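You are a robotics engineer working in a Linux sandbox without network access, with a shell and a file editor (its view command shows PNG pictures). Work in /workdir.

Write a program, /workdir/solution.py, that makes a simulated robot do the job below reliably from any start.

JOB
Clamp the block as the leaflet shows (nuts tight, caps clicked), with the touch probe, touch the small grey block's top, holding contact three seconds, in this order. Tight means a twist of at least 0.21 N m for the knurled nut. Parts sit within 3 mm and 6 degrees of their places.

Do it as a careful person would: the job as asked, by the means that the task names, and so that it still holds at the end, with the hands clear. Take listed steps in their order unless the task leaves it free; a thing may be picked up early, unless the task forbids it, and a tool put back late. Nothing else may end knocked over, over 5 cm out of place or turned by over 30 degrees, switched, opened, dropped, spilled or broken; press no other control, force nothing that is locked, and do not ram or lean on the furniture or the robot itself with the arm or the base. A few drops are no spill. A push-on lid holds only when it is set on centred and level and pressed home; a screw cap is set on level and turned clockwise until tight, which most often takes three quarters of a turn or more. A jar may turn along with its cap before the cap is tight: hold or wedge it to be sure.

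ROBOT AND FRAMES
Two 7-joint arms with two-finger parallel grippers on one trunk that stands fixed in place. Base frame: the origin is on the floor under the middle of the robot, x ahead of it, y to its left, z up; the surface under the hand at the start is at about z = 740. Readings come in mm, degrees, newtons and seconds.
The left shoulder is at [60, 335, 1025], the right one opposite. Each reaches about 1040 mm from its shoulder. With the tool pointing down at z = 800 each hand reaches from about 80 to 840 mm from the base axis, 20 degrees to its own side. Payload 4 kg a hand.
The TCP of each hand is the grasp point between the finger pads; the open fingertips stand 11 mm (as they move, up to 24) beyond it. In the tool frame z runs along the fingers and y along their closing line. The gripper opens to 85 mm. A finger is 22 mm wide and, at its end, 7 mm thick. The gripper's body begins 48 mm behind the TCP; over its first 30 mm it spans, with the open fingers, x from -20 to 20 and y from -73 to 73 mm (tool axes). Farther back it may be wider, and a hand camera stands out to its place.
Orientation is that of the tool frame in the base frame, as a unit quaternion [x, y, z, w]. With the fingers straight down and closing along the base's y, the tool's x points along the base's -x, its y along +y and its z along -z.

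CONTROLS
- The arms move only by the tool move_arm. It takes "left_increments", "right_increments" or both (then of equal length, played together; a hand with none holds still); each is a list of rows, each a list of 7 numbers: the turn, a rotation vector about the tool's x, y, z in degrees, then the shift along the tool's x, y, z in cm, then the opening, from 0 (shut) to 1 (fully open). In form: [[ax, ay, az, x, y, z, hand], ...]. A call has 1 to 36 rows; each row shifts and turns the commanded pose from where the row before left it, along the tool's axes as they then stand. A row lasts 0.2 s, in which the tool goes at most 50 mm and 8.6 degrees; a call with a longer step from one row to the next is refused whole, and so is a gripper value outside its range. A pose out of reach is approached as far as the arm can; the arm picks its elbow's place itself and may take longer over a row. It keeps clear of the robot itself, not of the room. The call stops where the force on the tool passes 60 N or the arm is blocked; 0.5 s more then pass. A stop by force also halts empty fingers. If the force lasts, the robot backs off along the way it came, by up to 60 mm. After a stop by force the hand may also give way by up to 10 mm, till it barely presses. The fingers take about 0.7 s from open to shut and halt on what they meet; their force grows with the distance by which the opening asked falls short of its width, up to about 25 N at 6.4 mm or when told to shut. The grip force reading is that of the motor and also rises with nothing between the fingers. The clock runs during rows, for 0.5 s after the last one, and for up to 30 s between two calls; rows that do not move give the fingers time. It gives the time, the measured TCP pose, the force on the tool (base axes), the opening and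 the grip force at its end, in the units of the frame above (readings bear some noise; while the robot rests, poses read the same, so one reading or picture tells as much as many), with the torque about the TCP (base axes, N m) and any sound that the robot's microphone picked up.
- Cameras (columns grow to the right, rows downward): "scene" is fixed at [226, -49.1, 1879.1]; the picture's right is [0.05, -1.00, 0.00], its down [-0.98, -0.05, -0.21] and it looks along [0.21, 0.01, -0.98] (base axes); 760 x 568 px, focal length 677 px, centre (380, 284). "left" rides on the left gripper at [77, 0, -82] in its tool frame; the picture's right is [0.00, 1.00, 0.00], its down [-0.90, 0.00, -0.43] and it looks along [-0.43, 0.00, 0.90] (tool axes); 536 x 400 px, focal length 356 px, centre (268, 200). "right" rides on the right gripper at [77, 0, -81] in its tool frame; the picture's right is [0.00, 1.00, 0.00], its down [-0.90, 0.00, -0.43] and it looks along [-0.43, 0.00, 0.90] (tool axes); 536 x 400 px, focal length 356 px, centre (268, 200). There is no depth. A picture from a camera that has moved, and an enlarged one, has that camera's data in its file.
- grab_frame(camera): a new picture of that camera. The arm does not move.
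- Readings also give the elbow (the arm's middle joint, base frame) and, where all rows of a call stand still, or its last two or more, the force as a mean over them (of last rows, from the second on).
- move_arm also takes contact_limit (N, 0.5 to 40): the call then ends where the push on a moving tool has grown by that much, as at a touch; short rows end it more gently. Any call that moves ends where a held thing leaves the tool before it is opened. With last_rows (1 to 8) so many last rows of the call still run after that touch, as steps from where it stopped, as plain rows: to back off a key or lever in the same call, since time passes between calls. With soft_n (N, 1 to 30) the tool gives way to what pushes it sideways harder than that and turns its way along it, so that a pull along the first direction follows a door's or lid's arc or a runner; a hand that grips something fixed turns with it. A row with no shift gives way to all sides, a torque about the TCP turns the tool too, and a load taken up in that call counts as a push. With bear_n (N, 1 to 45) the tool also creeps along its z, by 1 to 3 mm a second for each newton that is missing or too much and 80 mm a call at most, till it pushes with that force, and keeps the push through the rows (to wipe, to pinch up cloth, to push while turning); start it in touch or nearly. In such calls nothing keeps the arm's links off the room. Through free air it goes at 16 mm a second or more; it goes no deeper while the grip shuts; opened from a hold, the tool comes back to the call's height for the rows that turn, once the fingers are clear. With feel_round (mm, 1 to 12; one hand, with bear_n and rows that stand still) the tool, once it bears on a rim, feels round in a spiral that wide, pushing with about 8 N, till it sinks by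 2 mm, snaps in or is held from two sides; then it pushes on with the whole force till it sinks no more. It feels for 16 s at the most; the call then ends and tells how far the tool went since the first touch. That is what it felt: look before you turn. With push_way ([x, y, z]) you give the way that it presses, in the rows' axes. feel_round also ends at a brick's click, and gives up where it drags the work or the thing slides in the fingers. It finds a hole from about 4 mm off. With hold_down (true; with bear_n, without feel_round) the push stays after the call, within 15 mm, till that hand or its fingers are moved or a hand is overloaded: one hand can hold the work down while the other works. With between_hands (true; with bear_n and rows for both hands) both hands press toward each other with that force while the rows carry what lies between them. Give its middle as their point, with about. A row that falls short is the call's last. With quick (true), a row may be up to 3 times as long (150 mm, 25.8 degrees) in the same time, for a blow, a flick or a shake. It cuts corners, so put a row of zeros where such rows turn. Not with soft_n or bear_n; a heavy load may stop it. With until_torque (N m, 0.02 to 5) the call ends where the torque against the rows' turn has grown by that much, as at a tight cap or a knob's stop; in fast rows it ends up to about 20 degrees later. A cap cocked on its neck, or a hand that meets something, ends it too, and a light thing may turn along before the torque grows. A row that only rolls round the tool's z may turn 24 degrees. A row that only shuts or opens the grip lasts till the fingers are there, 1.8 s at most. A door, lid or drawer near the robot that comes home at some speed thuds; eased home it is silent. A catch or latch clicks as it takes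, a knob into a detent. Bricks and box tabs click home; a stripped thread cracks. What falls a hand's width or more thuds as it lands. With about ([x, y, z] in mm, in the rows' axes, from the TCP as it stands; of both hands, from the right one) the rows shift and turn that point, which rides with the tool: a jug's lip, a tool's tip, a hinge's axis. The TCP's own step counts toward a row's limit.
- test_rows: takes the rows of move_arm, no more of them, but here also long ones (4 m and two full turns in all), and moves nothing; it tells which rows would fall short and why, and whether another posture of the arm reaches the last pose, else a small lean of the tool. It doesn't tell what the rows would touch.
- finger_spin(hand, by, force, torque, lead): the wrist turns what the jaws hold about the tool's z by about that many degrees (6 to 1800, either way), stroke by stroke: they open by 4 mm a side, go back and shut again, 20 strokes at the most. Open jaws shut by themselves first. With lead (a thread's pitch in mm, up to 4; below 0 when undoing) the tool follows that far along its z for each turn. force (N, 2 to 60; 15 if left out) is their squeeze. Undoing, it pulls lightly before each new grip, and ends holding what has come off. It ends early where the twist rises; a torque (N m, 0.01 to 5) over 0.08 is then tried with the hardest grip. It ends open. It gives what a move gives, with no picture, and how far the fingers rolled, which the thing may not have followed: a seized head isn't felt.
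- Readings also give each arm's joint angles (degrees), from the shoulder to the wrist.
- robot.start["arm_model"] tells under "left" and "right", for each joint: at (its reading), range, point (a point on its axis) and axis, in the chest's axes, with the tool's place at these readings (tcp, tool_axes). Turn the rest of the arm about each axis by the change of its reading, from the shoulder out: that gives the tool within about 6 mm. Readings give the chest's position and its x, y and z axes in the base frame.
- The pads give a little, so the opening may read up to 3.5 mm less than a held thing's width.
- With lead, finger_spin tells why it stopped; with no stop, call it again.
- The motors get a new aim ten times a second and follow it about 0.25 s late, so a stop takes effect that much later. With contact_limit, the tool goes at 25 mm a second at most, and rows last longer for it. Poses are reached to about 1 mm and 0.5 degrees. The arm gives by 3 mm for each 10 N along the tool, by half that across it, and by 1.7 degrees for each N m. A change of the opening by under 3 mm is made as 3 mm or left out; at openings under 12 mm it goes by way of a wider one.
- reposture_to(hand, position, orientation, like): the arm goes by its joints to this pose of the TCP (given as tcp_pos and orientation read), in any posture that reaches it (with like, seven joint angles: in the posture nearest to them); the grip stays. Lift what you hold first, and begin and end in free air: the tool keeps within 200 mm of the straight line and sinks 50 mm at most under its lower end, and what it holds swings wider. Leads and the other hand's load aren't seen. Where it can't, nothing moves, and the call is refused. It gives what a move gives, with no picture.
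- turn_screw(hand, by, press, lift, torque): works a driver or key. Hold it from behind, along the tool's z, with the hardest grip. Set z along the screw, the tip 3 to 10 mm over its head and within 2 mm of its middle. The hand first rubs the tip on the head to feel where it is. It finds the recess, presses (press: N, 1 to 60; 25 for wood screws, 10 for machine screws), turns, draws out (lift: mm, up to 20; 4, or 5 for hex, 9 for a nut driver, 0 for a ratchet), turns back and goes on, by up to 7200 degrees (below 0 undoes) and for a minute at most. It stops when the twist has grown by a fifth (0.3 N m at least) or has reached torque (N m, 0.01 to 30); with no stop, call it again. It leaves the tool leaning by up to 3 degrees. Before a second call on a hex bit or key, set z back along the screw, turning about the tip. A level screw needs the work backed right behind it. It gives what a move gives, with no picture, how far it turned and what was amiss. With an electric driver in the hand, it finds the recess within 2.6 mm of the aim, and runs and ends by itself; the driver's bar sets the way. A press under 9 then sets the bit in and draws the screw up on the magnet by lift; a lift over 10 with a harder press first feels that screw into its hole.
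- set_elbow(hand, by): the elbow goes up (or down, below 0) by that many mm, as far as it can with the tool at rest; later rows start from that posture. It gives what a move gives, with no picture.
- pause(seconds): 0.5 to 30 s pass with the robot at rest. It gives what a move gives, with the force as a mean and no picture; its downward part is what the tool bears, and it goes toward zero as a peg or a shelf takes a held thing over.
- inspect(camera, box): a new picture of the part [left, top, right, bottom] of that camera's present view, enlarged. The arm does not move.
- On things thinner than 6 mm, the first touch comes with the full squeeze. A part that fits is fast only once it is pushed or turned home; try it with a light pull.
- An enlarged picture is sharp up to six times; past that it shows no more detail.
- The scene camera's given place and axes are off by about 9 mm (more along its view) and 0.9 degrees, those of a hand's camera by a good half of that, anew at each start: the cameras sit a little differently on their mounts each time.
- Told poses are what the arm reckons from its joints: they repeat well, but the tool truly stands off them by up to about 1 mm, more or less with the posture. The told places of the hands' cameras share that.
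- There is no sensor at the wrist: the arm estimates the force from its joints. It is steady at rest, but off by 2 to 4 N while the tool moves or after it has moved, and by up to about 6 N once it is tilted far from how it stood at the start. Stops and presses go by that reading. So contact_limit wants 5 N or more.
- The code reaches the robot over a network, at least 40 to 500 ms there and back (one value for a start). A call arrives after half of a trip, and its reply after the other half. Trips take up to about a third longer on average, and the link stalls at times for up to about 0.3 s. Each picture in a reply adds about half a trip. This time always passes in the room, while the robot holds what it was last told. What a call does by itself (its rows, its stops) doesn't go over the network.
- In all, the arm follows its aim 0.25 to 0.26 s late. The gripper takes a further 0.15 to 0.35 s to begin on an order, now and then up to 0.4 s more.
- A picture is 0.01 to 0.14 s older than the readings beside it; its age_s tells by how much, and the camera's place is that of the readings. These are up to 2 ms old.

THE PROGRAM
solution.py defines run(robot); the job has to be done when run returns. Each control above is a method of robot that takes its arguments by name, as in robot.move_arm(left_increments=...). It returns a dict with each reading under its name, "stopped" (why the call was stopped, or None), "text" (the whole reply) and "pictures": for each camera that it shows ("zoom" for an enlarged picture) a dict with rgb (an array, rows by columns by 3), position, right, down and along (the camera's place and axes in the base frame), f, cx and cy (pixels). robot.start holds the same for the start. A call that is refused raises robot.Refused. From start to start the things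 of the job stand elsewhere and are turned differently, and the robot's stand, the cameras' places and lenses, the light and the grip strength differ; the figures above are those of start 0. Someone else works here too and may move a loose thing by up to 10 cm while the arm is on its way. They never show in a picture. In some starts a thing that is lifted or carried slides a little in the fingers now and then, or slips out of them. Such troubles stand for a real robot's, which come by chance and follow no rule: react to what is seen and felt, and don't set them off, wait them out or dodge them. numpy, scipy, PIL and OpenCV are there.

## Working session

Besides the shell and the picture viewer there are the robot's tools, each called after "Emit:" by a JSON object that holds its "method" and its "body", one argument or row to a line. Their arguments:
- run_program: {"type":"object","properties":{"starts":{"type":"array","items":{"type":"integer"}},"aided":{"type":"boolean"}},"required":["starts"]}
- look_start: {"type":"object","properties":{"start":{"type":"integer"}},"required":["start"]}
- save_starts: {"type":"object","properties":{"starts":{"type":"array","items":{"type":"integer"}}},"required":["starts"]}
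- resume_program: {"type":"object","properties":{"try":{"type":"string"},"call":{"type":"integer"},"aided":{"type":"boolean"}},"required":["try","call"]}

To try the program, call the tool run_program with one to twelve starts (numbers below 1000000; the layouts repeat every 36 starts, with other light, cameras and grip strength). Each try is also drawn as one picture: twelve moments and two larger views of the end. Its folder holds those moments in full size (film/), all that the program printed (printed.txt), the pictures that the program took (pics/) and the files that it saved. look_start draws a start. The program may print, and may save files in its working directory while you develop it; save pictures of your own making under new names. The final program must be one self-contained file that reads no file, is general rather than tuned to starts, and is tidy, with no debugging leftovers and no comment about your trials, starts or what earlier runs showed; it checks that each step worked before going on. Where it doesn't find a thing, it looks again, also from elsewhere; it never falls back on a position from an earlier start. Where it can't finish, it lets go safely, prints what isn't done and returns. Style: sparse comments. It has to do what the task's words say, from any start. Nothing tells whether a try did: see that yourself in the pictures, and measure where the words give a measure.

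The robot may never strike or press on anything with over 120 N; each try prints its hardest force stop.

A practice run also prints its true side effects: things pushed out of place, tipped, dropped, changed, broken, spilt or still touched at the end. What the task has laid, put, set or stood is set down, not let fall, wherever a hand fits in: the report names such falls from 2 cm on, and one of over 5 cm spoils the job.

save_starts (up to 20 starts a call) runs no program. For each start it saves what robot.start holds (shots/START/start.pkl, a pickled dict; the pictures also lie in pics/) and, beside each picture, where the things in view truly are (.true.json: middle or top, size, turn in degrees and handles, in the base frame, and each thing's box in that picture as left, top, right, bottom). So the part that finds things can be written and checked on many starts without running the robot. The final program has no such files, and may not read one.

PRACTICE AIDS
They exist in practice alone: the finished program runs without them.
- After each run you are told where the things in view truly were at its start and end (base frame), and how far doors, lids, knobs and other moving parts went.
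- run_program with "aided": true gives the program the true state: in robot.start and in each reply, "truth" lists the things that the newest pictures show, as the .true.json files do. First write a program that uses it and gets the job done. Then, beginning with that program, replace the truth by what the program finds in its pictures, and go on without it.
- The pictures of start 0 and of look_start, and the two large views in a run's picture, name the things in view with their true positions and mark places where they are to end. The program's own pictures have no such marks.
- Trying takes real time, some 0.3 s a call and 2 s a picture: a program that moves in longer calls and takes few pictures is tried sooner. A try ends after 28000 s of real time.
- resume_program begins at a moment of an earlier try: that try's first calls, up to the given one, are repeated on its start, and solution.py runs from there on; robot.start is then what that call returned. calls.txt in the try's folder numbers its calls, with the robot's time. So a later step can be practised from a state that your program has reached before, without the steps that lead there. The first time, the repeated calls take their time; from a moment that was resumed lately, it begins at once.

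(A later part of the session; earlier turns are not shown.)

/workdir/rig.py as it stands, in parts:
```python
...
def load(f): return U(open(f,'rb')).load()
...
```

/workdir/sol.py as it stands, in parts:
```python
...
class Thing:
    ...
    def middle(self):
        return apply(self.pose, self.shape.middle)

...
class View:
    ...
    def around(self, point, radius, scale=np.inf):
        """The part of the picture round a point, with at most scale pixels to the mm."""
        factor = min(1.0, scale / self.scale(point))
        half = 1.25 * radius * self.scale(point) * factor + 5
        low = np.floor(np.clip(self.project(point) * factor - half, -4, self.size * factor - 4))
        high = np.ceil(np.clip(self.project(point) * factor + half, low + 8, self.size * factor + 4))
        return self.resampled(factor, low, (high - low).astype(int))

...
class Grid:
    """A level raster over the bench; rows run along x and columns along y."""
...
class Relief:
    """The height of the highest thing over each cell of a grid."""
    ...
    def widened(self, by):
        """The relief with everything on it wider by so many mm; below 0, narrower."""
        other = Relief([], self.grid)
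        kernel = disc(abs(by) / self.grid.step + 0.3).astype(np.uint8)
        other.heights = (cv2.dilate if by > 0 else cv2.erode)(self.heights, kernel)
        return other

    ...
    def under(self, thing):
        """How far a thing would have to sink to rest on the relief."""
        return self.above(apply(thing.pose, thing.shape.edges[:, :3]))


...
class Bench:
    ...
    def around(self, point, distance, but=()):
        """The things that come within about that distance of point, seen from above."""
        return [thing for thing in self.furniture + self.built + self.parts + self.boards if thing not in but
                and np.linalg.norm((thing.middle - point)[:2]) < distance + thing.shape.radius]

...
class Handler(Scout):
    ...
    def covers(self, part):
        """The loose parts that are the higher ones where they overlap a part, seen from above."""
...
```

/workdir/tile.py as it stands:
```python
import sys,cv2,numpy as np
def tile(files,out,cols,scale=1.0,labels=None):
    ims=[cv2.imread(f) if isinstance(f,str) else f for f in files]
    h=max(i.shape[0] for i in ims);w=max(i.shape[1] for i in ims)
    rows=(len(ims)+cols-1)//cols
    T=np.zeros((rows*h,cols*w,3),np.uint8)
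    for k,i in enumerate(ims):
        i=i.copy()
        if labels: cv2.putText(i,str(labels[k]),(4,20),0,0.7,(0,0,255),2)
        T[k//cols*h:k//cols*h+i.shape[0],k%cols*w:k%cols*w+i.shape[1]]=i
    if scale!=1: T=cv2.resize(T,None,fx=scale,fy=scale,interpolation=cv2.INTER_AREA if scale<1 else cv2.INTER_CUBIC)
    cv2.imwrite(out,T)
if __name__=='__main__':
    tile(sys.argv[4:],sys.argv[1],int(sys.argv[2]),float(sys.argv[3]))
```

```bash
cd /workdir && cat > t50.py <<'EOF'
from rig import *
import glob
def old(job,part):
    grid = Grid(part.middle[:2] - 80, part.middle[:2] + 80, 1.0)
    return [o for o in job.bench.around(part.middle, part.shape.radius, [part]) if o in job.bench.parts and o.middle[2] > part.middle[2] and Relief([o], grid).widened(-1.5).under(part) < -3]
n=0
for run in sorted(glob.glob('runs/0[123]*')):
    cs=sorted(glob.glob(run+'/c*.pkl'),key=lambda f:int(f.split('/c')[-1][:-4]))
    if not cs: continue
    try: job,_=load(cs[0])
    except Exception as e: print(run,'x',repr(e)[:50]); continue
    n+=1
    for p in job.bench.parts:
        a,b=old(job,p),job.covers(p)
        if a or b: print(run[5:],p,'OLD',a,'NEW',b if a!=b else 'same')
print(n)
EOF
python3 t50.py 2>&1 | cut -c1-260 | tail -50
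```

```text
014_start0 <probe [734.0, -343.8, 751.7] t91 h106 m0.52> OLD [<block [598.7, -339.4, 772.9] t2 h158 m0.47>] NEW []
015_start0 <probe [734.0, -344.0, 751.3] t92 h106 m0.50> OLD [<block [598.7, -339.4, 773.0] t2 h158 m0.48>] NEW []
015_start3 <probe [773.3, -137.4, 752.7] t91 h-66 m0.58> OLD [<block [740.8, -236.8, 771.0] t0 h93 m0.51>] NEW []
017_start44 <block [728.7, -206.0, 770.6] t0 h92 m0.35> OLD [] NEW [<probe [706.5, -161.1, 768.7] t76 h65 m0.51>]
017_start55 <cap [595.1, 316.7, 748.1] t0 h-124 m0.45> OLD [<nut [618.1, 316.9, 754.2] t89 h103 m0.53>] NEW []
017_start67 <plate [534.6, -89.0, 755.0] t0 h90 m0.87> OLD [<pin [532.6, -14.1, 755.8] t50 h-86 m0.54>] NEW same
019_start91 <cap [595.2, 315.2, 748.1] t0 h129 m0.43> OLD [<nut [618.2, 315.6, 755.2] t90 h104 m0.49>] NEW []
019_start94 <clamp [722.3, -128.4, 746.0] t0 h-140 m0.52> OLD [<block [652.6, -174.0, 780.5] t13 h13 m0.37>] NEW same
019_start94 <block [652.6, -174.0, 780.5] t13 h13 m0.37> OLD [] NEW [<probe [627.8, -258.2, 753.7] t90 h-61 m0.55>]
019_start95 <clamp [634.1, -321.2, 746.0] t0 h90 m0.51> OLD [<block [637.0, -386.3, 779.2] t8 h134 m0.51>] NEW same
020_start101 <clamp [734.1, -152.3, 746.0] t0 h-15 m0.55> OLD [<block [743.3, -195.8, 776.6] t14 h164 m0.43>] NEW same
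020_start102 <probe [390.5, -201.1, 752.5] t92 h68 m0.51> OLD [<plate [494.5, -186.7, 755.0] t0 h93 m0.89>] NEW []
020_start106 <clamp [713.9, -185.6, 745.5] t0 h-105 m0.56> OLD [<block [682.4, -159.2, 778.1] t13 h71 m0.52>] NEW same
021_start88 <probe [641.2, -75.4, 752.5] t91 h125 m0.48> OLD [<plate [526.3, -88.5, 755.0] t0 h91 m0.88>] NEW []
023_start318 <probe [391.8, -201.6, 752.6] t91 h68 m0.45> OLD [<plate [495.1, -187.4, 755.0] t0 h93 m0.88>] NEW []
031_start715 <plate [534.3, -88.7, 755.0] t0 h90 m0.57> OLD [<pin [531.8, -13.7, 756.2] t50 h-86 m0.54>] NEW same
031_start728 <block [728.3, -206.4, 770.9] t0 h92 m0.28> OLD [] NEW [<probe [706.5, -161.4, 768.6] t77 h65 m0.52>]
66
```

```bash
cd /workdir && cp devsol.py solution.py && cat devsol.py
```

```text
import sys; sys.path.insert(0,'/workdir')
import rig, sol, traceback
def run(robot):
    try: sol.run(rig.begin(robot))
    except Exception: print(traceback.format_exc())
```

Emit:
{"method": "run_program", "body": {
  "starts": [764,778,775,786,759,756]
}}

```text
start 764: the program ran to its end; ended at 1329 s after 663 calls; force stops 0; side effects: none; picture: runs/032_start764/film.png
truly, at the start (base frame, mm): locating pin middle [786.0, 286.0, 760.0], turned 150.0 degrees; locating pin middle [535.0, -98.0, 760.0], turned -97.0 degrees; locating pin middle [748.0, 146.0, 760.0], turned -64.0 degrees; locating pin middle [367.0, 263.0, 760.0], turned -115.0 degrees; copper chill plate middle [595.0, -239.0, 755.0], turned -90.0 degrees; small grey block middle [728.0, -206.0, 771.0], turned 92.0 degrees; heel post middle [806.0, -20.0, 753.0], turned -128.0 degrees; brass bush middle [583.0, 338.0, 746.0], turned 149.0 degrees; small strap clamp middle [775.0, -166.0, 746.0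], turned 82.0 degrees; thick washer middle [664.0, 151.0, 767.0], turned 90.0 degrees; heel post middle [586.0, 121.0, 751.0], turned 90.0 degrees; brass bush middle [625.0, 135.0, 764.0], turned 135.0 degrees; small strap clamp middle [390.0, -46.0, 746.0], turned 17.0 degrees; thick washer middle [664.0, 197.0, 767.0], turned 90.0 degrees; knurled nut middle [717.0, 40.0, 766.0], turned 4.0 degrees; spatter cap middle [501.0, 56.0, 748.0], turned 168.0 degrees
truly, at the end (base frame, mm): locating pin middle [680.0, 15.0, 763.0], turned 121.0 degrees; locating pin middle [610.0, -55.0, 763.0], turned -82.0 degrees; locating pin middle [680.0, -55.0, 763.0], turned -109.0 degrees; locating pin middle [610.0, 15.0, 763.0], turned 169.0 degrees; small grey block middle [645.0, -19.0, 795.0], turned 90.0 degrees; heel post middle [645.0, 85.0, 756.0], turned -173.0 degrees; small strap clamp middle [646.0, -97.0, 776.0], turned -90.0 degrees; brass bush middle [645.0, 50.0, 764.0], turned 119.0 degrees; small strap clamp middle [645.0, 57.0, 776.0], turned 89.0 degrees; knurled nut middle [645.0, 50.0, 794.0], turned -115.0 degrees; spatter cap middle [645.0, 50.0, 815.0], turned 144.0 degrees; touch probe middle [443.0, -184.0, 756.0], turned -173.0 degrees; yellow hose middle [512.0, -459.0, 744.0]; orange hose middle [512.0, -503.0, 744.0]; white hose middle [512.0, -415.0, 744.0]; black hose middle [512.0, -547.0, 744.0]

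start 778: the program ran to its end; ended at 1511 s after 637 calls; force stops 0; side effects: none; picture: runs/032_start778/film.png
truly, at the start (base frame, mm): locating pin middle [383.0, 388.0, 760.0], turned 124.0 degrees; locating pin middle [753.0, 204.0, 760.0], turned -8.0 degrees; locating pin middle [654.0, 450.0, 760.0], turned -69.0 degrees; locating pin middle [370.0, 221.0, 760.0], turned -73.0 degrees; copper chill plate middle [535.0, -138.0, 755.0], turned -90.0 degrees; small grey block middle [653.0, -175.0, 780.0], turned 14.0 degrees; heel post middle [437.0, 284.0, 753.0], turned 51.0 degrees; brass bush middle [730.0, 54.0, 746.0], turned -69.0 degrees; small strap clamp middle [384.0, -83.0, 746.0], turned 162.0 degrees; thick washer middle [614.0, 251.0, 767.0], turned 90.0 degrees; heel post middle [452.0, 466.0, 753.0], turned -19.0 degrees; brass bush middle [564.0, 309.0, 764.0], turned -104.0 degrees; small strap clamp middle [722.0, -129.0, 746.0], turned 39.0 degrees; thick washer middle [614.0, 297.0, 767.0], turned 90.0 degrees; knurled nut middle [431.0, 173.0, 748.0], turned 62.0 degrees; spatter cap middle [704.0, -38.0, 748.0], turned 64.0 degrees
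truly, at the end (base frame, mm): locating pin middle [560.0, 45.0, 763.0], turned 79.0 degrees; locating pin middle [630.0, 45.0, 763.0], turned -37.0 degrees; locating pin middle [630.0, 115.0, 763.0], turned -99.0 degrees; locating pin middle [560.0, 115.0, 763.0], turned -103.0 degrees; copper chill plate middle [595.0, 80.0, 761.0], turned -90.0 degrees; small grey block middle [595.0, 80.0, 795.0], turned 90.0 degrees; heel post middle [595.0, -25.0, 756.0], turned -9.0 degrees; brass bush middle [595.0, 10.0, 764.0], turned -157.0 degrees; small strap clamp middle [595.0, 157.0, 776.0], turned 90.0 degrees; thick washer middle [595.0, 10.0, 784.0], turned 64.0 degrees; small strap clamp middle [595.0, 2.0, 776.0], turned -90.0 degrees; thick washer middle [595.0, 150.0, 784.0], turned 88.0 degrees; knurled nut middle [595.0, 150.0, 794.0], turned 90.0 degrees; spatter cap middle [595.0, 10.0, 815.0], turned 95.0 degrees; knurled nut middle [595.0, 10.0, 794.0], turned 90.0 degrees; spatter cap middle [595.0, 150.0, 815.0], turned 146.0 degrees

start 775: the program ran to its end; ended at 1695 s after 724 calls; force stops 0; side effects: none; picture: runs/032_start775/film.png
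truly, at the start (base frame, mm): locating pin middle [687.0, 117.0, 760.0], turned 29.0 degrees; locating pin middle [402.0, -52.0, 760.0], turned 63.0 degrees; locating pin middle [443.0, 286.0, 760.0], turned 43.0 degrees; locating pin middle [435.0, 332.0, 760.0], turned 138.0 degrees; copper chill plate middle [535.0, -238.0, 755.0], turned -90.0 degrees; small grey block middle [647.0, -243.0, 781.0], turned -172.0 degrees; heel post middle [450.0, -129.0, 753.0], turned 22.0 degrees; brass bush middle [426.0, -5.0, 746.0], turned -12.0 degrees; small strap clamp middle [776.0, -203.0, 746.0], turned 63.0 degrees; thick washer middle [614.0, 151.0, 767.0], turned 90.0 degrees; heel post middle [713.0, 184.0, 753.0], turned -45.0 degrees; brass bush middle [540.0, 17.0, 764.0], turned -160.0 degrees; small strap clamp middle [858.0, -274.0, 746.0], turned -107.0 degrees; thick washer middle [614.0, 197.0, 767.0], turned 90.0 degrees; knurled nut middle [476.0, 154.0, 748.0], turned 84.0 degrees; spatter cap middle [628.0, 114.0, 748.0], turned 174.0 degrees
truly, at the end (base frame, mm): locating pin middle [630.0, -55.0, 763.0], turned -1.0 degrees; locating pin middle [630.0, 15.0, 763.0], turned 78.0 degrees; locating pin middle [560.0, 15.0, 763.0], turned 12.0 degrees; locating pin middle [560.0, -55.0, 763.0], turned 93.0 degrees; copper chill plate middle [594.0, -20.0, 761.0], turned -90.0 degrees; small grey block middle [596.0, -20.0, 795.0], turned -90.0 degrees; small strap clamp middle [596.0, 57.0, 776.0], turned 89.0 degrees; thick washer middle [595.0, -90.0, 784.0], turned 64.0 degrees; heel post middle [595.0, 85.0, 756.0], turned -106.0 degrees; brass bush middle [595.0, -90.0, 764.0], turned -159.0 degrees; small strap clamp middle [596.0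, -97.0, 776.0], turned -91.0 degrees; knurled nut middle [595.0, 50.0, 794.0], turned 4.0 degrees; spatter cap middle [595.0, -90.0, 815.0], turned -86.0 degrees; knurled nut middle [595.0, -90.0, 794.0], turned 150.0 degrees; spatter cap middle [595.0, 50.0, 815.0], turned 23.0 degrees; touch probe middle [610.0, -361.0, 753.0], turned -32.0 degrees

start 786: the program ran to its end; ended at 1542 s after 682 calls; force stops 0; side effects: none; picture: runs/032_start786/film.png
truly, at the start (base frame, mm): locating pin middle [421.0, 129.0, 760.0], turned -153.0 degrees; locating pin middle [418.0, 348.0, 748.0], turned 89.0 degrees; locating pin middle [671.0, 173.0, 748.0], turned -88.0 degrees; locating pin middle [371.0, 301.0, 760.0], turned -160.0 degrees; copper chill plate middle [495.0, -186.0, 755.0], turned -86.0 degrees; small grey block middle [390.0, 5.0, 771.0], turned -39.0 degrees; heel post middle [669.0, -65.0, 753.0], turned -64.0 degrees; brass bush middle [608.0, 201.0, 764.0], turned 132.0 degrees; small strap clamp middle [680.0, -225.0, 746.0], turned -55.0 degrees; thick washer middle [564.0, 201.0, 767.0], turned 90.0 degrees; heel post middle [666.0, 6.0, 753.0], turned -83.0 degrees; brass bush middle [516.0, -18.0, 764.0], turned -1.0 degrees; small strap clamp middle [407.0, -93.0, 746.0], turned -159.0 degrees; thick washer middle [564.0, 247.0, 767.0], turned 90.0 degrees; knurled nut middle [661.0, 246.0, 748.0], turned 150.0 degrees; spatter cap middle [492.0, 100.0, 766.0], turned 171.0 degrees
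truly, at the end (base frame, mm): locating pin middle [580.0, 65.0, 763.0], turned -153.0 degrees; locating pin middle [510.0, -5.0, 763.0], turned 147.0 degrees; locating pin middle [510.0, 65.0, 763.0], turned -91.0 degrees; locating pin middle [580.0, -4.0, 763.0], turned -146.0 degrees; copper chill plate middle [546.0, 30.0, 761.0], turned -90.0 degrees; small grey block middle [545.0, 30.0, 795.0], turned -90.0 degrees; brass bush middle [545.0, 100.0, 764.0], turned 116.0 degrees; small strap clamp middle [545.0, 108.0, 776.0], turned 90.0 degrees; thick washer middle [545.0, 100.0, 784.0], turned 65.0 degrees; heel post middle [545.0, 135.0, 756.0], turned -113.0 degrees; brass bush middle [546.0, -40.0, 764.0], turned -2.0 degrees; small strap clamp middle [546.0, -46.0, 776.0], turned -90.0 degrees; thick washer middle [545.0, -39.0, 784.0], turned 64.0 degrees; knurled nut middle [545.0, 100.0, 794.0], turned 59.0 degrees; spatter cap middle [545.0, 100.0, 815.0], turned 172.0 degrees; knurled nut middle [545.0, -40.0, 794.0], turned 61.0 degrees

start 759: the program ran to its end; ended at 1720 s after 758 calls; force stops 0; side effects: none; picture: runs/032_start759/film.png
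truly, at the start (base frame, mm): locating pin middle [488.0, 101.0, 760.0], turned 137.0 degrees; locating pin middle [447.0, 157.0, 760.0], turned -30.0 degrees; locating pin middle [542.0, -40.0, 760.0], turned -9.0 degrees; locating pin middle [398.0, 199.0, 760.0], turned -145.0 degrees; copper chill plate middle [600.0, -134.0, 755.0], turned -94.0 degrees; small grey block middle [741.0, -237.0, 771.0], turned -86.0 degrees; heel post middle [473.0, 258.0, 753.0], turned 92.0 degrees; brass bush middle [522.0, 180.0, 746.0], turned 13.0 degrees; small strap clamp middle [674.0, -241.0, 746.0], turned 5.0 degrees; thick washer middle [664.0, 251.0, 767.0], turned 90.0 degrees; heel post middle [448.0, 421.0, 753.0], turned -151.0 degrees; brass bush middle [783.0, 149.0, 746.0], turned 104.0 degrees; small strap clamp middle [467.0, 14.0, 746.0], turned 118.0 degrees; thick washer middle [664.0, 297.0, 767.0], turned 90.0 degrees; knurled nut middle [776.0, 366.0, 748.0], turned -40.0 degrees; spatter cap middle [780.0, 270.0, 748.0], turned 133.0 degrees
truly, at the end (base frame, mm): locating pin middle [680.0, 115.0, 763.0], turned 153.0 degrees; locating pin middle [610.0, 45.0, 763.0], turned -159.0 degrees; copper chill plate middle [645.0, 80.0, 761.0], turned -90.0 degrees; small grey block middle [645.0, 80.0, 795.0], turned -90.0 degrees; small strap clamp middle [645.0, 3.0, 776.0], turned -91.0 degrees; thick washer middle [645.0, 10.0, 784.0], turned 63.0 degrees; small strap clamp middle [645.0, 158.0, 776.0], turned 89.0 degrees; knurled nut middle [645.0, 10.0, 793.0], turned 133.0 degrees; knurled nut middle [645.0, 150.0, 794.0], turned -146.0 degrees; spatter cap middle [645.0, 10.0, 815.0], turned 54.0 degrees; touch probe middle [775.0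, -140.0, 753.0], turned -157.0 degrees; black hose middle [512.0, -447.0, 744.0]; powder hopper middle [635.0, 470.0, 788.0], turned -90.0 degrees; orange hose middle [512.0, -403.0, 744.0]; black hose plug middle [364.0, -447.0, 747.0], turned 90.0 degrees; yellow hose middle [512.0, -359.0, 744.0]

start 756: the program ran to its end; ended at 1396 s after 616 calls; force stops 0; side effects: none; picture: runs/032_start756/film.png
truly, at the start (base frame, mm): locating pin middle [688.0, 126.0, 760.0], turned -99.0 degrees; locating pin middle [440.0, 7.0, 760.0], turned -17.0 degrees; locating pin middle [337.0, 304.0, 760.0], turned 54.0 degrees; locating pin middle [580.0, 85.0, 763.0], turned 92.0 degrees; copper chill plate middle [485.0, -238.0, 755.0], turned -90.0 degrees; small grey block middle [599.0, -339.0, 773.0], turned 159.0 degrees; heel post middle [637.0, 315.0, 753.0], turned 150.0 degrees; brass bush middle [530.0, -12.0, 764.0], turned -99.0 degrees; small strap clamp middle [335.0, -107.0, 746.0], turned 134.0 degrees; thick washer middle [564.0, 151.0, 767.0], turned 90.0 degrees; heel post middle [395.0, 366.0, 753.0], turned 62.0 degrees; brass bush middle [417.0, 284.0, 746.0], turned 148.0 degrees; thick washer middle [564.0, 197.0, 767.0], turned 90.0 degrees; knurled nut middle [689.0, -63.0, 748.0], turned -85.0 degrees; spatter cap middle [542.0, 35.0, 766.0], turned 143.0 degrees; knurled nut middle [375.0, 43.0, 748.0], turned -65.0 degrees
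truly, at the end (base frame, mm): locating pin middle [580.0, 15.0, 763.0], turned -113.0 degrees; locating pin middle [510.0, 15.0, 763.0], turned -13.0 degrees; locating pin middle [510.0, -55.0, 763.0], turned 15.0 degrees; locating pin middle [580.0, -55.0, 763.0], turned 93.0 degrees; copper chill plate middle [544.0, -21.0, 761.0], turned -90.0 degrees; small grey block middle [545.0, -20.0, 795.0], turned -90.0 degrees; heel post middle [545.0, 85.0, 756.0], turned 30.0 degrees; brass bush middle [545.0, 50.0, 764.0], turned -100.0 degrees; small strap clamp middle [545.0, 57.0, 776.0], turned 90.0 degrees; small strap clamp middle [545.0, -97.0, 776.0], turned -90.0 degrees; spatter cap middle [545.0, -90.0, 815.0], turned 100.0 degrees; knurled nut middle [545.0, 50.0, 794.0], turned -109.0 degrees; spatter cap middle [545.0, 50.0, 815.0], turned 103.0 degrees; touch probe middle [736.0, -342.0, 753.0], turned 16.0 degrees; powder hopper middle [535.0, 370.0, 788.0], turned -90.0 degrees; yellow hose middle [412.0, -459.0, 744.0]
```

```bash
cd /workdir && cp final.py solution.py; for r in runs/032_*; do echo "== $r"; grep -E "MISHAP|thud|Not done|Traceback|held " $r/log.txt | cut -c1-200; grep -E " hop " $r/log.txt | head -3 | cut -c1-240; done
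```

```text
== runs/032_start756
234 435/457/48 felt [-1.05 -2.54  0.21] [ 1.6 -0.4 -3.3] ['chest position: [-0.0, -0.1, 1024.8]', 'chest axes: [[1.0, 0.0, 0.0], [0.0, 1.0, 0.0], [0.0, 0.0, 1.0]]', 'stopped in row 5 (right hand): it 
600 1358/1415/66 held [ 0.12  0.26 -0.14] -3.0 [np.float64(4.4), np.float64(4.3), np.float64(4.3), np.float64(4.3)] [n067]
61 135/175/34 hop 11.2 right grip 0 c0.8 <cap [504.8, 28.6, 766.1] t0 h-54 m0.69> (c0.2 yaw45 tilt0 open27 rise0.0) -> <cap [380.8, -40.1, 748.0] t0 h0 m1.00> (c0.3 yaw45 tilt0 open27 rise0.0) 
75 164/207/38 hop 13.5 right grip 0 c0.8 <cap [543.1, 34.5, 766.1] t0 h-110 m0.62> (c2.3 yaw75 tilt0 open23 rise0.0) -> <cap [320.8, -10.1, 748.0] t0 h0 m1.00> (c0.4 yaw45 tilt0 open27 rise0.0) 
89 191/234/40 hop 12.0 left grip 0 c0.0 <pin [688.8, 126.0, 760.5] t0 h-138 m0.67> (c0.0 yaw-15 tilt0 open27 rise0.0) -> <pin [580.8, 14.9, 763.5] t0 h0 m1.00> (c0.0 yaw-30 tilt0 open27 rise0.0) 
== runs/032_start759
722 1647/1680/102 held [0.5  0.42 2.57] -2.6 [np.float64(4.5), np.float64(4.6), np.float64(4.5), np.float64(4.6)] [n082]
81 187/229/37 hop 12.0 left grip 0 c0.0 <pin [487.9, 101.2, 760.5] t0 h-27 m0.58> (c0.0 yaw-30 tilt0 open27 rise0.0) -> <pin [679.4, 114.7, 763.5] t0 h0 m1.00> (c0.0 yaw-14 tilt0 open27 rise0.0) 
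102 225/267/38 hop 10.0 left grip 0 c0.0 <pin [446.7, 157.3, 760.5] t0 h10 m0.58> (c0.0 yaw-30 tilt0 open27 rise0.0) -> <pin [679.3, 44.7, 763.5] t0 h0 m1.00> (c0.0 yaw-45 tilt0 open27 rise0.0) 
122 256/293/40 hop 10.0 left grip 0 c0.0 <pin [541.0, -40.7, 760.5] t0 h1 m0.60> (c0.0 yaw-45 tilt0 open27 rise0.0) -> <pin [609.4, 114.8, 763.5] t0 h0 m1.00> (c0.0 yaw0 tilt0 open27 rise0.0) 
== runs/032_start764
275 440/455/54 felt [-1.61 -0.96 -0.49] [-0.9  0.3  0.1] ['chest position: [0.1, 0.2, 1024.8]', 'chest axes: [[1.0, 0.0, -0.0001], [0.0, 1.0, 0.0], [0.0001, 0.0, 1.0]]', 'stopped in row 5 (right hand)
648 1304/1378/81 held [0.82 0.17 0.  ] -2.0 [np.float64(4.5), np.float64(4.5), np.float64(4.6), np.float64(4.5)] [n076]
81 148/182/35 hop 18.6 right grip 76 c6.4 <probe [706.3, -161.2, 769.3] t76 h64 m0.51> (c2.2 yaw70 tilt0 open41 rise0.0) -> <probe [440.4, -180.2, 760.4] t76 h64 m1.00> (c0.0 yaw10 tilt0 open45 rise0.0) 
100 186/218/38 hop 11.1 left grip 14 c0.0 <nut [717.6, 39.3, 766.1] t0 h87 m0.74> (c0.4 yaw-29 tilt15 open42 rise0.0) -> <nut [490.4, -15.2, 748.0] t0 h0 m1.00> (c0.8 yaw-90 tilt14 open42 rise0.0) 
115 212/244/42 hop 10.7 left grip 14 c0.0 <pin [786.9, 284.8, 760.5] t0 h-168 m0.63> (c0.4 yaw0 tilt15 open27 rise0.0) -> <pin [680.5, 14.5, 763.5] t0 h0 m1.00> (c0.4 yaw-30 tilt14 open27 rise0.0) 
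== runs/032_start775
709 1663/1632/125 held [0.7  0.12 1.57] 0.6 [np.float64(7.4), np.float64(7.4), np.float64(7.4), np.float64(7.3)] [n084]
87 200/219/42 hop 12.0 left grip 0 c0.0 <pin [401.5, -54.1, 760.5] t0 h22 m0.67> (c0.0 yaw-45 tilt0 open27 rise0.0) -> <pin [629.2, 12.7, 763.5] t0 h0 m1.00> (c0.0 yaw-30 tilt0 open27 rise0.0) 
108 238/250/43 hop 10.3 left grip 0 c0.0 <pin [686.2, 114.6, 760.5] t0 h-136 m0.57> (c0.0 yaw-14 tilt0 open27 rise0.0) -> <pin [629.1, -57.3, 763.5] t0 h0 m1.00> (c0.3 yaw-45 tilt0 open27 rise0.0) 
128 268/284/52 hop 10.6 right grip 0 c0.6 <bush [539.4, 14.5, 763.8] t0 h10 m0.83> (c0.0 yaw29 tilt0 open29 rise0.0) -> <bush [364.2, 43.9, 745.7] t0 h0 m1.00> (c0.0 yaw45 tilt0 open29 rise0.0) 
== runs/032_start778
332 663/677/85 MISHAP strap clamp: the fingers did not close on it  
622 1476/1490/106 held [ 0.02  0.02 -1.89] -0.2 [np.float64(7.4), np.float64(7.3), np.float64(7.4), np.float64(7.4)] [n075]
75 182/219/41 hop 12.0 left grip 0 c0.0 <pin [654.5, 449.2, 760.5] t0 h-83 m0.67> (c0.0 yaw15 tilt0 open27 rise0.0) -> <pin [630.8, 114.0, 763.5] t0 h0 m1.00> (c0.0 yaw-14 tilt0 open27 rise0.0) 
96 220/256/42 hop 10.8 left grip 14 c0.0 <pin [753.7, 203.1, 760.5] t0 h-117 m0.62> (c0.4 yaw-15 tilt15 open27 rise0.0) -> <pin [630.8, 44.0, 763.5] t0 h0 m1.00> (c0.4 yaw-45 tilt14 open27 rise0.0) 
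116 253/286/44 hop 10.7 left grip 14 c0.0 <pin [370.3, 220.0, 760.5] t0 h-12 m0.60> (c0.4 yaw-15 tilt15 open27 rise0.0) -> <pin [560.8, 114.0, 763.5] t0 h0 m1.00> (c0.4 yaw-45 tilt14 open27 rise0.0) 
== runs/032_start786
600 1387/1435/109 MISHAP spatter cap: the fingers did not close on it  
667 1513/1582/123 held [ 0.2  -0.54 -2.94] -0.5 [np.float64(6.2), np.float64(6.2), np.float64(6.1), np.float64(6.1)] [n082]
81 179/231/42 hop 11.2 left grip 0 c0.8 <cap [491.7, 101.0, 766.1] t0 h39 m0.69> (c0.2 yaw-30 tilt0 open27 rise0.0) -> <cap [324.4, -49.3, 748.0] t0 h0 m1.00> (c0.3 yaw-59 tilt0 open27 rise0.0) 
96 210/260/44 hop 10.0 left grip 0 c0.0 <pin [421.0, 130.3, 760.5] t0 h7 m0.71> (c0.0 yaw-30 tilt0 open27 rise0.0) -> <pin [579.4, 66.4, 763.5] t0 h0 m1.00> (c0.0 yaw-30 tilt0 open27 rise0.0) 
116 239/286/46 hop 10.8 left grip 14 c0.0 <pin [370.7, 302.0, 760.5] t0 h-20 m0.65> (c0.4 yaw0 tilt15 open27 rise0.0) -> <pin [579.4, -3.6, 763.5] t0 h0 m1.00> (c0.5 yaw14 tilt14 open27 rise0.0) 
```

```bash
cd /workdir && grep -n -B8 -A8 MISHAP runs/032_start778/log.txt | cut -c1-250; grep -n -B6 -A8 MISHAP runs/032_start786/log.txt | cut -c1-250; grep -E " hop .*(probe|block)" runs/032_start778/log.txt | cut -c1-250
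```

```text
139-313 610/619/67 confirm <post [596.0, -26.4, 756.2] t0 h-22 m0.74> [ 0.14 -0.38 -0.16] True [n039]
140-313 610/619/67 == checkpoint 313 
141-313 610/619/68 hop 10.5 left grip 0 c0.0 <clamp [385.2, -84.3, 746.0] t0 h-17 m0.86> (c0.2 yaw-17 tilt0 open33 rise0.0) -> <clamp [595.8, 156.0, 775.9] t0 h-90 m1.00> (c0.4 yaw-90 tilt0 open33 rise0.0) 
142-315 614/622/68 sight <clamp [384.7, -83.9, 746.0] t0 h-17 m0.76> [-0.47  0.44 -0.  ] [n040]
143-317 618/625/68 down None [ 0.57 -0.31 -0.05] [1.1 1.2 0.9] 
144-318 620/626/68 shut 0.0 22 [ 0.57 -0.21 -0.05] [1.  1.1 0.9] 
145-326 635/655/85 examine [385.21 -84.32 745.96] <clamp [424.2, -142.8, 746.0] t0 h8 m0.81> [36, 36, 36] [n041]
146-332 663/677/85 examine [ 424.21 -142.82  745.96] <clamp [424.0, -142.7, 746.0] t0 h8 m0.88> [36, 36, 36] [n042]
147:332 663/677/85 MISHAP strap clamp: the fingers did not close on it  
148-Setback: strap clamp: the fingers did not close on it
149-332 663/677/85 hop 11.8 left grip 0 c0.0 <clamp [424.0, -142.7, 746.0] t0 h8 m0.88> (c1.4 yaw8 tilt0 open33 rise0.0) -> <clamp [595.8, 156.0, 775.9] t0 h-90 m1.00> (c0.4 yaw-90 tilt0 open33 rise0.0) 
150-334 668/682/86 sight <clamp [423.9, -142.7, 746.0] t0 h8 m0.76> [-0.09  0.04 -0.  ] [n043]
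151-336 672/685/86 down None [ 0.21  0.09 -0.45] [-0.6 -0.2 -0.3] 
152-337 674/687/86 shut 21.9 22 [ 0.21 -0.11 -0.05] [-0.2 -0.1 -0.1] 
153-342 683/701/86 load 0.67 0.67 [0.49 0.03 0.56] [ 0.    0.62 -0.06] 21.9 [n044]
154-343 683/702/86 built [(' pin', 0.47), (' pin', 0.0), (' pin', 0.63), (' pin', 0.0), ('bush', -0.52), ('bush', 0.0), ('late', 0.0), ('lock', 0.34), ('post', -0.56), ('post', 0.0)] 
155-343 683/702/86 plate error [ 0.08 -0.24  0.04] 
268-586 1365/1413/108 hop 14.2 left grip 0 c2.1 <cap [640.7, 406.2, 748.1] t0 h135 m0.63> (c0.1 yaw45 tilt0 open27 rise0.0) -> <cap [544.4, -38.6, 814.2] t0 h0 m1.00> (c2.0 yaw-45 tilt0 open23 rise0.0) 
269-587 1369/1417/108 off track left (np.float64(6.396351767882955), np.float64(0.25450350568770924)) ["left joints allow a turn about the tool's z of: [240.0, -180.0]", 'chest position: [0.0, -0.1, 1024.8]', 'chest axes: [[1.0, 0.0, 0.0], [0.0, 1.0,
270-589 1371/1418/108 sight <cap [642.1, 405.1, 748.1] t0 h146 m0.35> [ 1.35 -1.01  0.  ] [n072]
271-591 1374/1422/108 down None [ 0.44 -0.23  0.5 ] [-1.1 -1.4  1.4] 
272-592 1376/1423/108 shut 20.4 16 [ 0.44 -0.23  0.5 ] [-1.  -1.5  1.5] 
273-600 1387/1435/109 examine [640.74 406.15 748.06] <cap [643.3, 403.5, 748.1] t88 h-91 m0.69> [36, 35, 36] [n073]
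274:600 1387/1435/109 MISHAP spatter cap: the fingers did not close on it  
275-Setback: spatter cap: the fingers did not close on it
276-600 1387/1444/118 hop 40.8 left grip 45 c4.4 <cap [643.3, 403.5, 748.1] t88 h-91 m0.69> (c7.6 yaw88 tilt43 open27 rise0.3) -> <cap [374.4, 15.7, 748.0] t0 h0 m1.00> (c5.8 yaw-105 tilt45 open27 rise2.1) 
277-602 1399/1451/118 sight <cap [643.2, 403.1, 748.1] t88 h-91 m0.70> [-0.1  -0.35 -0.  ] [n074]
278-604 1404/1454/118 down None [ 0.16 -0.07 -1.38] [-3.4 -2.4  2. ] 
279-605 1405/1455/118 shut 15.6 16 [ 0.26 -0.17 -0.98] [-3.2 -2.3  3. ] 
280-610 1418/1474/119 load 0.73 0.73 [-0.95 -0.01 -0.12] [-0.01  0.1   0.01] 15.6 [n075]
281-612 1423/1478/119 set down None [-0.29  0.3   0.1 ] [-2.9 -1.   1.9] 
282-621 1435/1488/120 examine [374.39  15.69 748.  ] <cap [371.1, 13.9, 748.1] t0 h-36 m0.76> [36, 36, 34] [n076]
231 459/476/61 hop 15.3 right grip 90 c0.0 <probe [629.1, -259.7, 753.7] t90 h-61 m0.58> (c0.3 yaw-61 tilt0 open37 rise0.0) -> <probe [390.8, 44.5, 752.7] t90 h45 m1.00> (c0.0 yaw45 tilt0 open37 rise0.0) 
251 502/513/63 hop 12.8 right grip 0 c0.0 <block [653.4, -176.0, 780.2] t13 h14 m0.36> (c2.6 yaw14 tilt13 open31 rise0.0) -> <block [595.8, 79.0, 795.0] t0 h89 m1.00> (c0.2 yaw89 tilt0 open31 rise0.0) 
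592 1423/1421/105 hop 20.5 left grip 45 c0.8 <probe [389.9, 42.8, 753.5] t90 h44 m0.56> (c3.4 yaw44 tilt45 open37 rise0.0) -> <probe [595.8, 79.0, 887.2] t0 h0 m1.00> (c4.3 yaw-105 tilt45 open37 rise0.0) 
```

```bash
cd /workdir && cp -r src bak/src_1110 && cmp final.py solution.py && cat src/a_geom.py src/c_view.py src/g_hand.py; grep -n -E "note\(|checkpoint|open\(|pickle|truth|#dev|import" final.py; grep -c "#" final.py
```

```text
"""Builds the clamping fixture from its leaflet, then touches the block with the probe.

Lengths are in mm and angles in degrees. A pose is a 4 x 4 matrix in the base frame.
"""
import copy
import itertools
from collections import namedtuple
from functools import cached_property, lru_cache

import cv2
import numpy as np
from scipy import ndimage
from scipy.optimize import least_squares
from scipy.spatial import ConvexHull
from scipy.spatial.transform import Rotation

X, Y, Z = np.eye(3)
SIDES = ("left", "right")


def unit(v):
    return v / max(np.linalg.norm(v), 1e-12)


def turn(axis, degrees):
    x, y, z = unit(np.asarray(axis, float))
    k = np.array([[0, -z, y], [z, 0, -x], [-y, x, 0]])
    a = np.radians(degrees)
    return np.eye(3) + np.sin(a) * k + (1 - np.cos(a)) * k @ k


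def from_rotvec(degrees):
    return turn(degrees, np.linalg.norm(degrees))


def to_rotvec(rot):
    v = np.array([rot[2, 1] - rot[1, 2], rot[0, 2] - rot[2, 0], rot[1, 0] - rot[0, 1]]) / 2
    cos = (np.trace(rot) - 1) / 2
    if cos < -0.9:
        return Rotation.from_matrix(rot).as_rotvec(degrees=True)
    return unit(v) * np.degrees(np.arctan2(np.linalg.norm(v), cos))


def angle(a, b):
    return np.degrees(np.arccos(np.clip(unit(a) @ unit(b), -1, 1)))


def swing(a, b):
    """The shortest rotation that takes direction a to direction b."""
    axis = np.cross(a, b)
    if np.linalg.norm(axis) < 1e-9:
        axis = np.cross(a, X if abs(unit(a)[0]) < 0.9 else Y)
    return turn(axis, angle(a, b))


def pose(position=(0, 0, 0), rot=np.eye(3)):
    m = np.eye(4)
    m[:3, :3], m[:3, 3] = rot, position
    return m


def inverse(m):
    return pose(-m[:3, :3].T @ m[:3, 3], m[:3, :3].T)


def apply(m, points):
    return np.asarray(points, float) @ m[:3, :3].T + m[:3, 3]


def shifted(m, by):
    return pose(m[:3, 3] + by, m[:3, :3])


def nudge(six):
    return pose(six[:3], from_rotvec(np.asarray(six[3:6])))


def blend(a, b, share):
    rot = from_rotvec(share * to_rotvec(b[:3, :3] @ a[:3, :3].T)) @ a[:3, :3]
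    return pose(a[:3, 3] + share * (b[:3, 3] - a[:3, 3]), rot)


def apart(a, b):
    return np.linalg.norm(a[:3, 3] - b[:3, 3]), np.linalg.norm(to_rotvec(a[:3, :3] @ b[:3, :3].T))


def heading(v):
    return np.degrees(np.arctan2(v[1], v[0]))


def wrap(degrees, period=360):
    return (degrees + period / 2) % period - period / 2


def circle(count):
    a = np.arange(count) * 2 * np.pi / count
    return np.c_[np.cos(a), np.sin(a), np.zeros(count)]


def downward(yaw):
    """Fingers straight down; yaw is the heading of the side that carries the camera."""
    return turn(Z, yaw) @ np.diag([1.0, -1.0, -1.0])


# ---------------------------------------------------------------- pictures

HUES = {"red": (6, 18, 0.3), "copper": (44, 16, 0.22), "gold": (77, 15, 0.25), "blue": (232, 35, 0.2)}
SHADED = {"yellow": "gold", "brass": "gold", "steel": "pale", "grey": "pale"}


def ramp(values, low, high):
    return np.clip((values - low) / (high - low), 0, 1)


def mat_tone(rgb):
    """The logarithm of the green mat's colour in a picture, which sets white balance and exposure."""
    tone = np.log(cv2.blur(np.asarray(rgb, np.float32), (7, 7)) + 4).reshape(-1, 3)
    green = tone[:, 1] - (tone[:, 0] + tone[:, 2]) / 2
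    likely = tone[(green > 0.06) & (green < 0.2) & (tone[:, 0] - tone[:, 1] < -0.02) & (tone[:, 1] > 4)]
    return np.median(likely if len(likely) else tone, 0)


class View:
    """A picture with its camera; fix (on the mount) and shift (in the room) correct the told camera.

    free is 0 where the picture shows the hand or a thing that is already known, and plain is 1 where it shows
    the furniture.
    """

    def __init__(self, picture, fix=np.eye(4), shift=np.zeros(3), mat=None):
        self.rgb = np.ascontiguousarray(picture["rgb"], np.uint8)
        axes = np.array([picture["right"], picture["down"], picture["along"]], float).T
        u, _, vt = np.linalg.svd(axes)
        self.told = pose(picture["position"], u @ vt)
        self.f = float(picture["f"])
        self.centre = np.array([picture["cx"], picture["cy"]], float) - 0.5
        self.size = np.array(self.rgb.shape[1::-1])
        self.free = np.ones(self.rgb.shape[:2], np.float32)
        self.plain = np.zeros(self.rgb.shape[:2], np.float32)
        self.softness = 0.7 if self.f < 500 else 1.0
        self.mat = mat
        self.correct(fix, shift)

    def correct(self, fix, shift=np.zeros(3)):
        self.pose = shifted(self.told @ fix, shift)
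        self.eye = self.pose[:3, 3]

    def resampled(self, factor, corner, size):
        move = np.array([[factor, 0, -corner[0]], [0, factor, -corner[1]]])
        rgb = self.rgb if factor > 0.8 else cv2.GaussianBlur(self.rgb, (0, 0), 0.4 / factor)
        right, down, along = self.pose[:3, :3].T
        cx, cy = self.centre * factor - corner + 0.5
        part = View(dict(rgb=cv2.warpAffine(rgb, move, size, borderMode=cv2.BORDER_REPLICATE), position=self.eye,
                         right=right, down=down, along=along, f=self.f * factor, cx=cx, cy=cy), mat=self.mat)
        part.free, part.plain = (cv2.warpAffine(mask, move, size) for mask in (self.free, self.plain))
        part.softness = max(0.7, self.softness * factor)
        return part

    def without(self, things):
        """The view with some more things struck from it."""
        view = copy.copy(self)
        view.free = self.free * ~self.outline(things, 1)
        return view

    def halved(self):
        return self.resampled(0.5, np.zeros(2), self.size // 2)

    def around(self, point, radius, scale=np.inf):
        """The part of the picture round a point, with at most scale pixels to the mm."""
        factor = min(1.0, scale / self.scale(point))
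        half = 1.25 * radius * self.scale(point) * factor + 5
        low = np.floor(np.clip(self.project(point) * factor - half, -4, self.size * factor - 4))
        high = np.ceil(np.clip(self.project(point) * factor + half, low + 8, self.size * factor + 4))
        return self.resampled(factor, low, (high - low).astype(int))

    def project(self, points):
        local = (np.asarray(points, float) - self.eye) @ self.pose[:3, :3]
        return self.centre + self.f * local[..., :2] / np.maximum(local[..., 2:], 1.0)

    def ray(self, pixels):
        flat = (np.asarray(pixels, float) - self.centre) / self.f
        return np.concatenate([flat, np.ones_like(flat[..., :1])], -1) @ self.pose[:3, :3].T

    def at_height(self, pixels, z):
        rays = self.ray(pixels)
        return self.eye + rays * (z - self.eye[2]) / rays[..., 2:]

    def behind(self, x):
        """A mask of where the picture shows the bench's plane beyond x."""
        return self.at_height(np.indices(self.size).T, BENCH_Z)[..., 0] > x

    def scale(self, points):
        return self.f / np.maximum((points - self.eye) @ self.pose[:3, 2], 1.0)

    def sample(self, pixels, image):
        grid = np.asarray(pixels, np.float32)
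        if grid.size == 0:
            return np.zeros(grid.shape[:-1] + image.shape[2:], np.float32)
        values = cv2.remap(image, grid if grid.ndim == 3 else grid.reshape(1, -1, 2), None, cv2.INTER_LINEAR)
        return values.reshape(grid.shape[:-1] + image.shape[2:])

    def shows(self, pixels):
        return self.sample(pixels, self.free) > 0.99

    def level(self, image, grid, z):
        """An image laid out on a grid at height z."""
        axes = np.c_[Y * grid.step, X * grid.step, np.r_[grid.low, z] - self.eye]
        lens = np.array([[self.f, 0, self.centre[0]], [0, self.f, self.centre[1]], [0, 0, 1]])
        return cv2.warpPerspective(image, lens @ self.pose[:3, :3].T @ axes, grid.shape[::-1],
                                   flags=cv2.INTER_LINEAR | cv2.WARP_INVERSE_MAP)

    def outline(self, things, grow=0):
        """A mask of the things' silhouettes."""
        mask = np.zeros(self.free.shape, np.uint8)
        for thing in things:
            for piece in thing.shape.solids:
                corners = apply(thing.pose, piece.corners)
                if self.scale(corners).min() < self.f / 5:
                    pixels = np.clip(self.project(corners), -3000, 3000)
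                    cv2.fillConvexPoly(mask, cv2.convexHull(np.round(pixels * 8).astype(np.int32)), 1, shift=3)
        return cv2.dilate(mask, disc(grow).astype(np.uint8)) > 0

    @cached_property
    def light(self):
        return cv2.transform(self.rgb.astype(np.float32), np.full((1, 3), 1 / 3))

    @cached_property
    def contrast(self):
        """Lightness and two hues, weighted so that a step in any of them counts alike."""
        mix = np.array([[1 / 3, 1 / 3, 1 / 3], [1, -1, 0], [0, -1, 1]], np.float32)
        return cv2.transform(cv2.GaussianBlur(cv2.log(self.rgb + np.float32(25)), (0, 0), 0.6), mix)

    def edge_ways(self, blur):
        """Cosine and sine of twice each pixel's edge direction, near 0 where there is no edge."""
        dx, dy = (cv2.Sobel(self.contrast, -1, *order, scale=1 / 8) for order in ((1, 0), (0, 1)))
        xx, yy, xy = (cv2.GaussianBlur(cv2.transform(a * b, np.ones((1, 3))), (0, 0), blur)
                      for a, b in ((dx, dx), (dy, dy), (dx, dy)))
        return np.array([xx - yy, 2 * xy]) / (xx + yy + 0.05 ** 2)

    @cached_property
    def tones(self):
        """Lightness against the mat; redness, yellowness and vividness against neutral grey; hue; greenness."""
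        logs = cv2.split(cv2.log(cv2.GaussianBlur(self.rgb + np.float32(4), (0, 0), 0.7)))
        r, g, b = (channel - float(mat) for channel, mat in zip(logs, self.mat))
        red, yellow = r - g - 0.11, g - b + 0.10
        vivid, hue = cv2.cartToPolar(red, yellow, angleInDegrees=True)
        return (r + g + b) / 3, red, yellow, vivid, hue, ramp(yellow - red, 0.05, 0.15) * ramp(red, 0.0, -0.05)

    def likeness(self, colour):
        """How well each pixel fits a named colour, from 0 to 1."""
        light, red, yellow, vivid, hue, green = self.tones
        if colour in HUES:
            middle, width, least = HUES[colour]
            return ramp(np.abs(wrap(hue - middle)), 1.3 * width, 0.6 * width) * ramp(vivid, 0.7 * least, 1.2 * least)
        if colour in ("brass", "yellow"):
            pure = ramp(vivid + 0.55 * light, 0.68, 0.92)
            return self.likeness("gold") * (0.35 + 0.65 * (pure if colour == "yellow" else 1 - pure))
        pale = ramp(vivid, 0.3, 0.2)
        if colour == "pale":
            return pale * (1 - 0.6 * green)
        if colour == "black":
            return ramp(vivid, 0.45, 0.3) * np.maximum(ramp(light, -0.75, -1.15), (1 - green) * ramp(light, -0.1, -0.3))
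        if colour == "grey":
            return pale * np.maximum((1 - green) * ramp(light, 0.45, 0.25), ramp(light, -0.6, -0.9))
        if colour == "steel":
            return pale * (1 - green) * ramp(light, -0.45, 0.1)
        if colour == "paper":
            return pale * ramp(yellow, 0.02, 0.06) * ramp(red, -0.04, 0.0) * ramp(light, -0.1, 0.05)
        wood = ramp(np.abs(hue - 56), 16, 10) * ramp(vivid, 0.25, 0.35) * ramp(light, 0.4, 0.2)
        return np.maximum(green * ramp(vivid, 0.35, 0.25) * ramp(light, -1.0, -0.7), wood)

    def evidence(self, colour):
        """From 1 where a thing of this colour shows to -1 where none can be."""
        return (self.likeness(colour) * (2 - self.plain * (colour in ("black", "grey"))) - 1) * self.free


def strike(views, things, grow=1):
    for view in views:
        view.free[view.outline(things, grow)] = 0


def disc(radius):
    n = int(np.ceil(radius))
    y, x = np.mgrid[-n:n + 1, -n:n + 1]
    return (np.hypot(x, y) <= radius).astype(np.float32)


class Grid:
    """A level raster over the bench; rows run along x and columns along y."""

    def __init__(self, low, high, step):
        self.low, self.step = np.array(low, float), step
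        self.shape = tuple(np.ceil((np.array(high) - self.low) / step).astype(int))

    def points(self, z):
        cells = np.stack(np.indices(self.shape), -1)
        return np.concatenate([self.low + cells * self.step, np.full(self.shape + (1,), z)], -1)

    def cell(self, xy):
        return (np.asarray(xy)[..., :2] - self.low) / self.step

    def has(self, point):
        return np.all((self.cell(point) >= 0) & (self.cell(point) < self.shape))

    def place(self, cell):
        return self.low + np.asarray(cell) * self.step


# ---------------------------------------------------------------- the gripper

CAMERA_TILT = 25.55
MOUNT = pose((77.0, 0.0, -81.4), turn(Y, -CAMERA_TILT) @ turn(Z, 90))
FULL_GAP = 85.0
EMPTY_GAP = 3.0
PAD_WIDTH = 22.0


def fingertip(gap):
    """How far the fingertips stand beyond the TCP at this opening."""
    return 24.4 - 57.15 + np.sqrt(57.15 ** 2 - (gap / 2 - 5.2) ** 2)


def finger_pieces(gap):
    tip, pieces = fingertip(gap), []
    pad = [(0, 0, 11), (7, 0, 11), (11, 7, 11), (13.5, 24, 11), (14, 38, 11), (0, 38, 11)]
    link = [(0, 37, 14), (15, 36, 14), (28, 43, 19.5), (33, 52, 19.5), (0, 50, 19.5)]
    for side in (-1, 1):
        for section, extra in ((pad, []), (link, [(max(65, 59 + gap / 6), -62, 19.5), (20, -62, 19.5)])):
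            rows = [(gap / 2 + out, tip - back, half) for out, back, half in section] + extra
            pieces.append(Piece("black", np.array([(x * half, side * y, z) for y, z, half in rows for x in (-1, 1)])))
    return pieces


@lru_cache(maxsize=None)
def fingers(gap):
    return Shape("fingers", finger_pieces(gap), spacing=2.3)


HAND_BODY = Shape("hand", [
    box("black", (-20, 20), (-73, 73), (-85, -62)), box("black", (-20, 20), (-40, 40), (-105, -47)),
    box("black", (-57, -20), (-20, 20), (-118, -81)), lathe("black", (-150, 40), (-90, 40), sides=12),
    prism("black", [(30, -118), (66, -93), (88, -81), (98, -103), (75, -118)], (-24, 24)),
    box("black", (30, 78), (-46, 46), (-168, -136)), lathe("black", (-340, 60), (-150, 50), sides=12)], spacing=7)
5:import copy
6:import itertools
7:from collections import namedtuple
8:from functools import cached_property, lru_cache
10:import cv2
11:import numpy as np
12:from scipy import ndimage
13:from scipy.optimize import least_squares
14:from scipy.spatial import ConvexHull
15:from scipy.spatial.transform import Rotation
11
```

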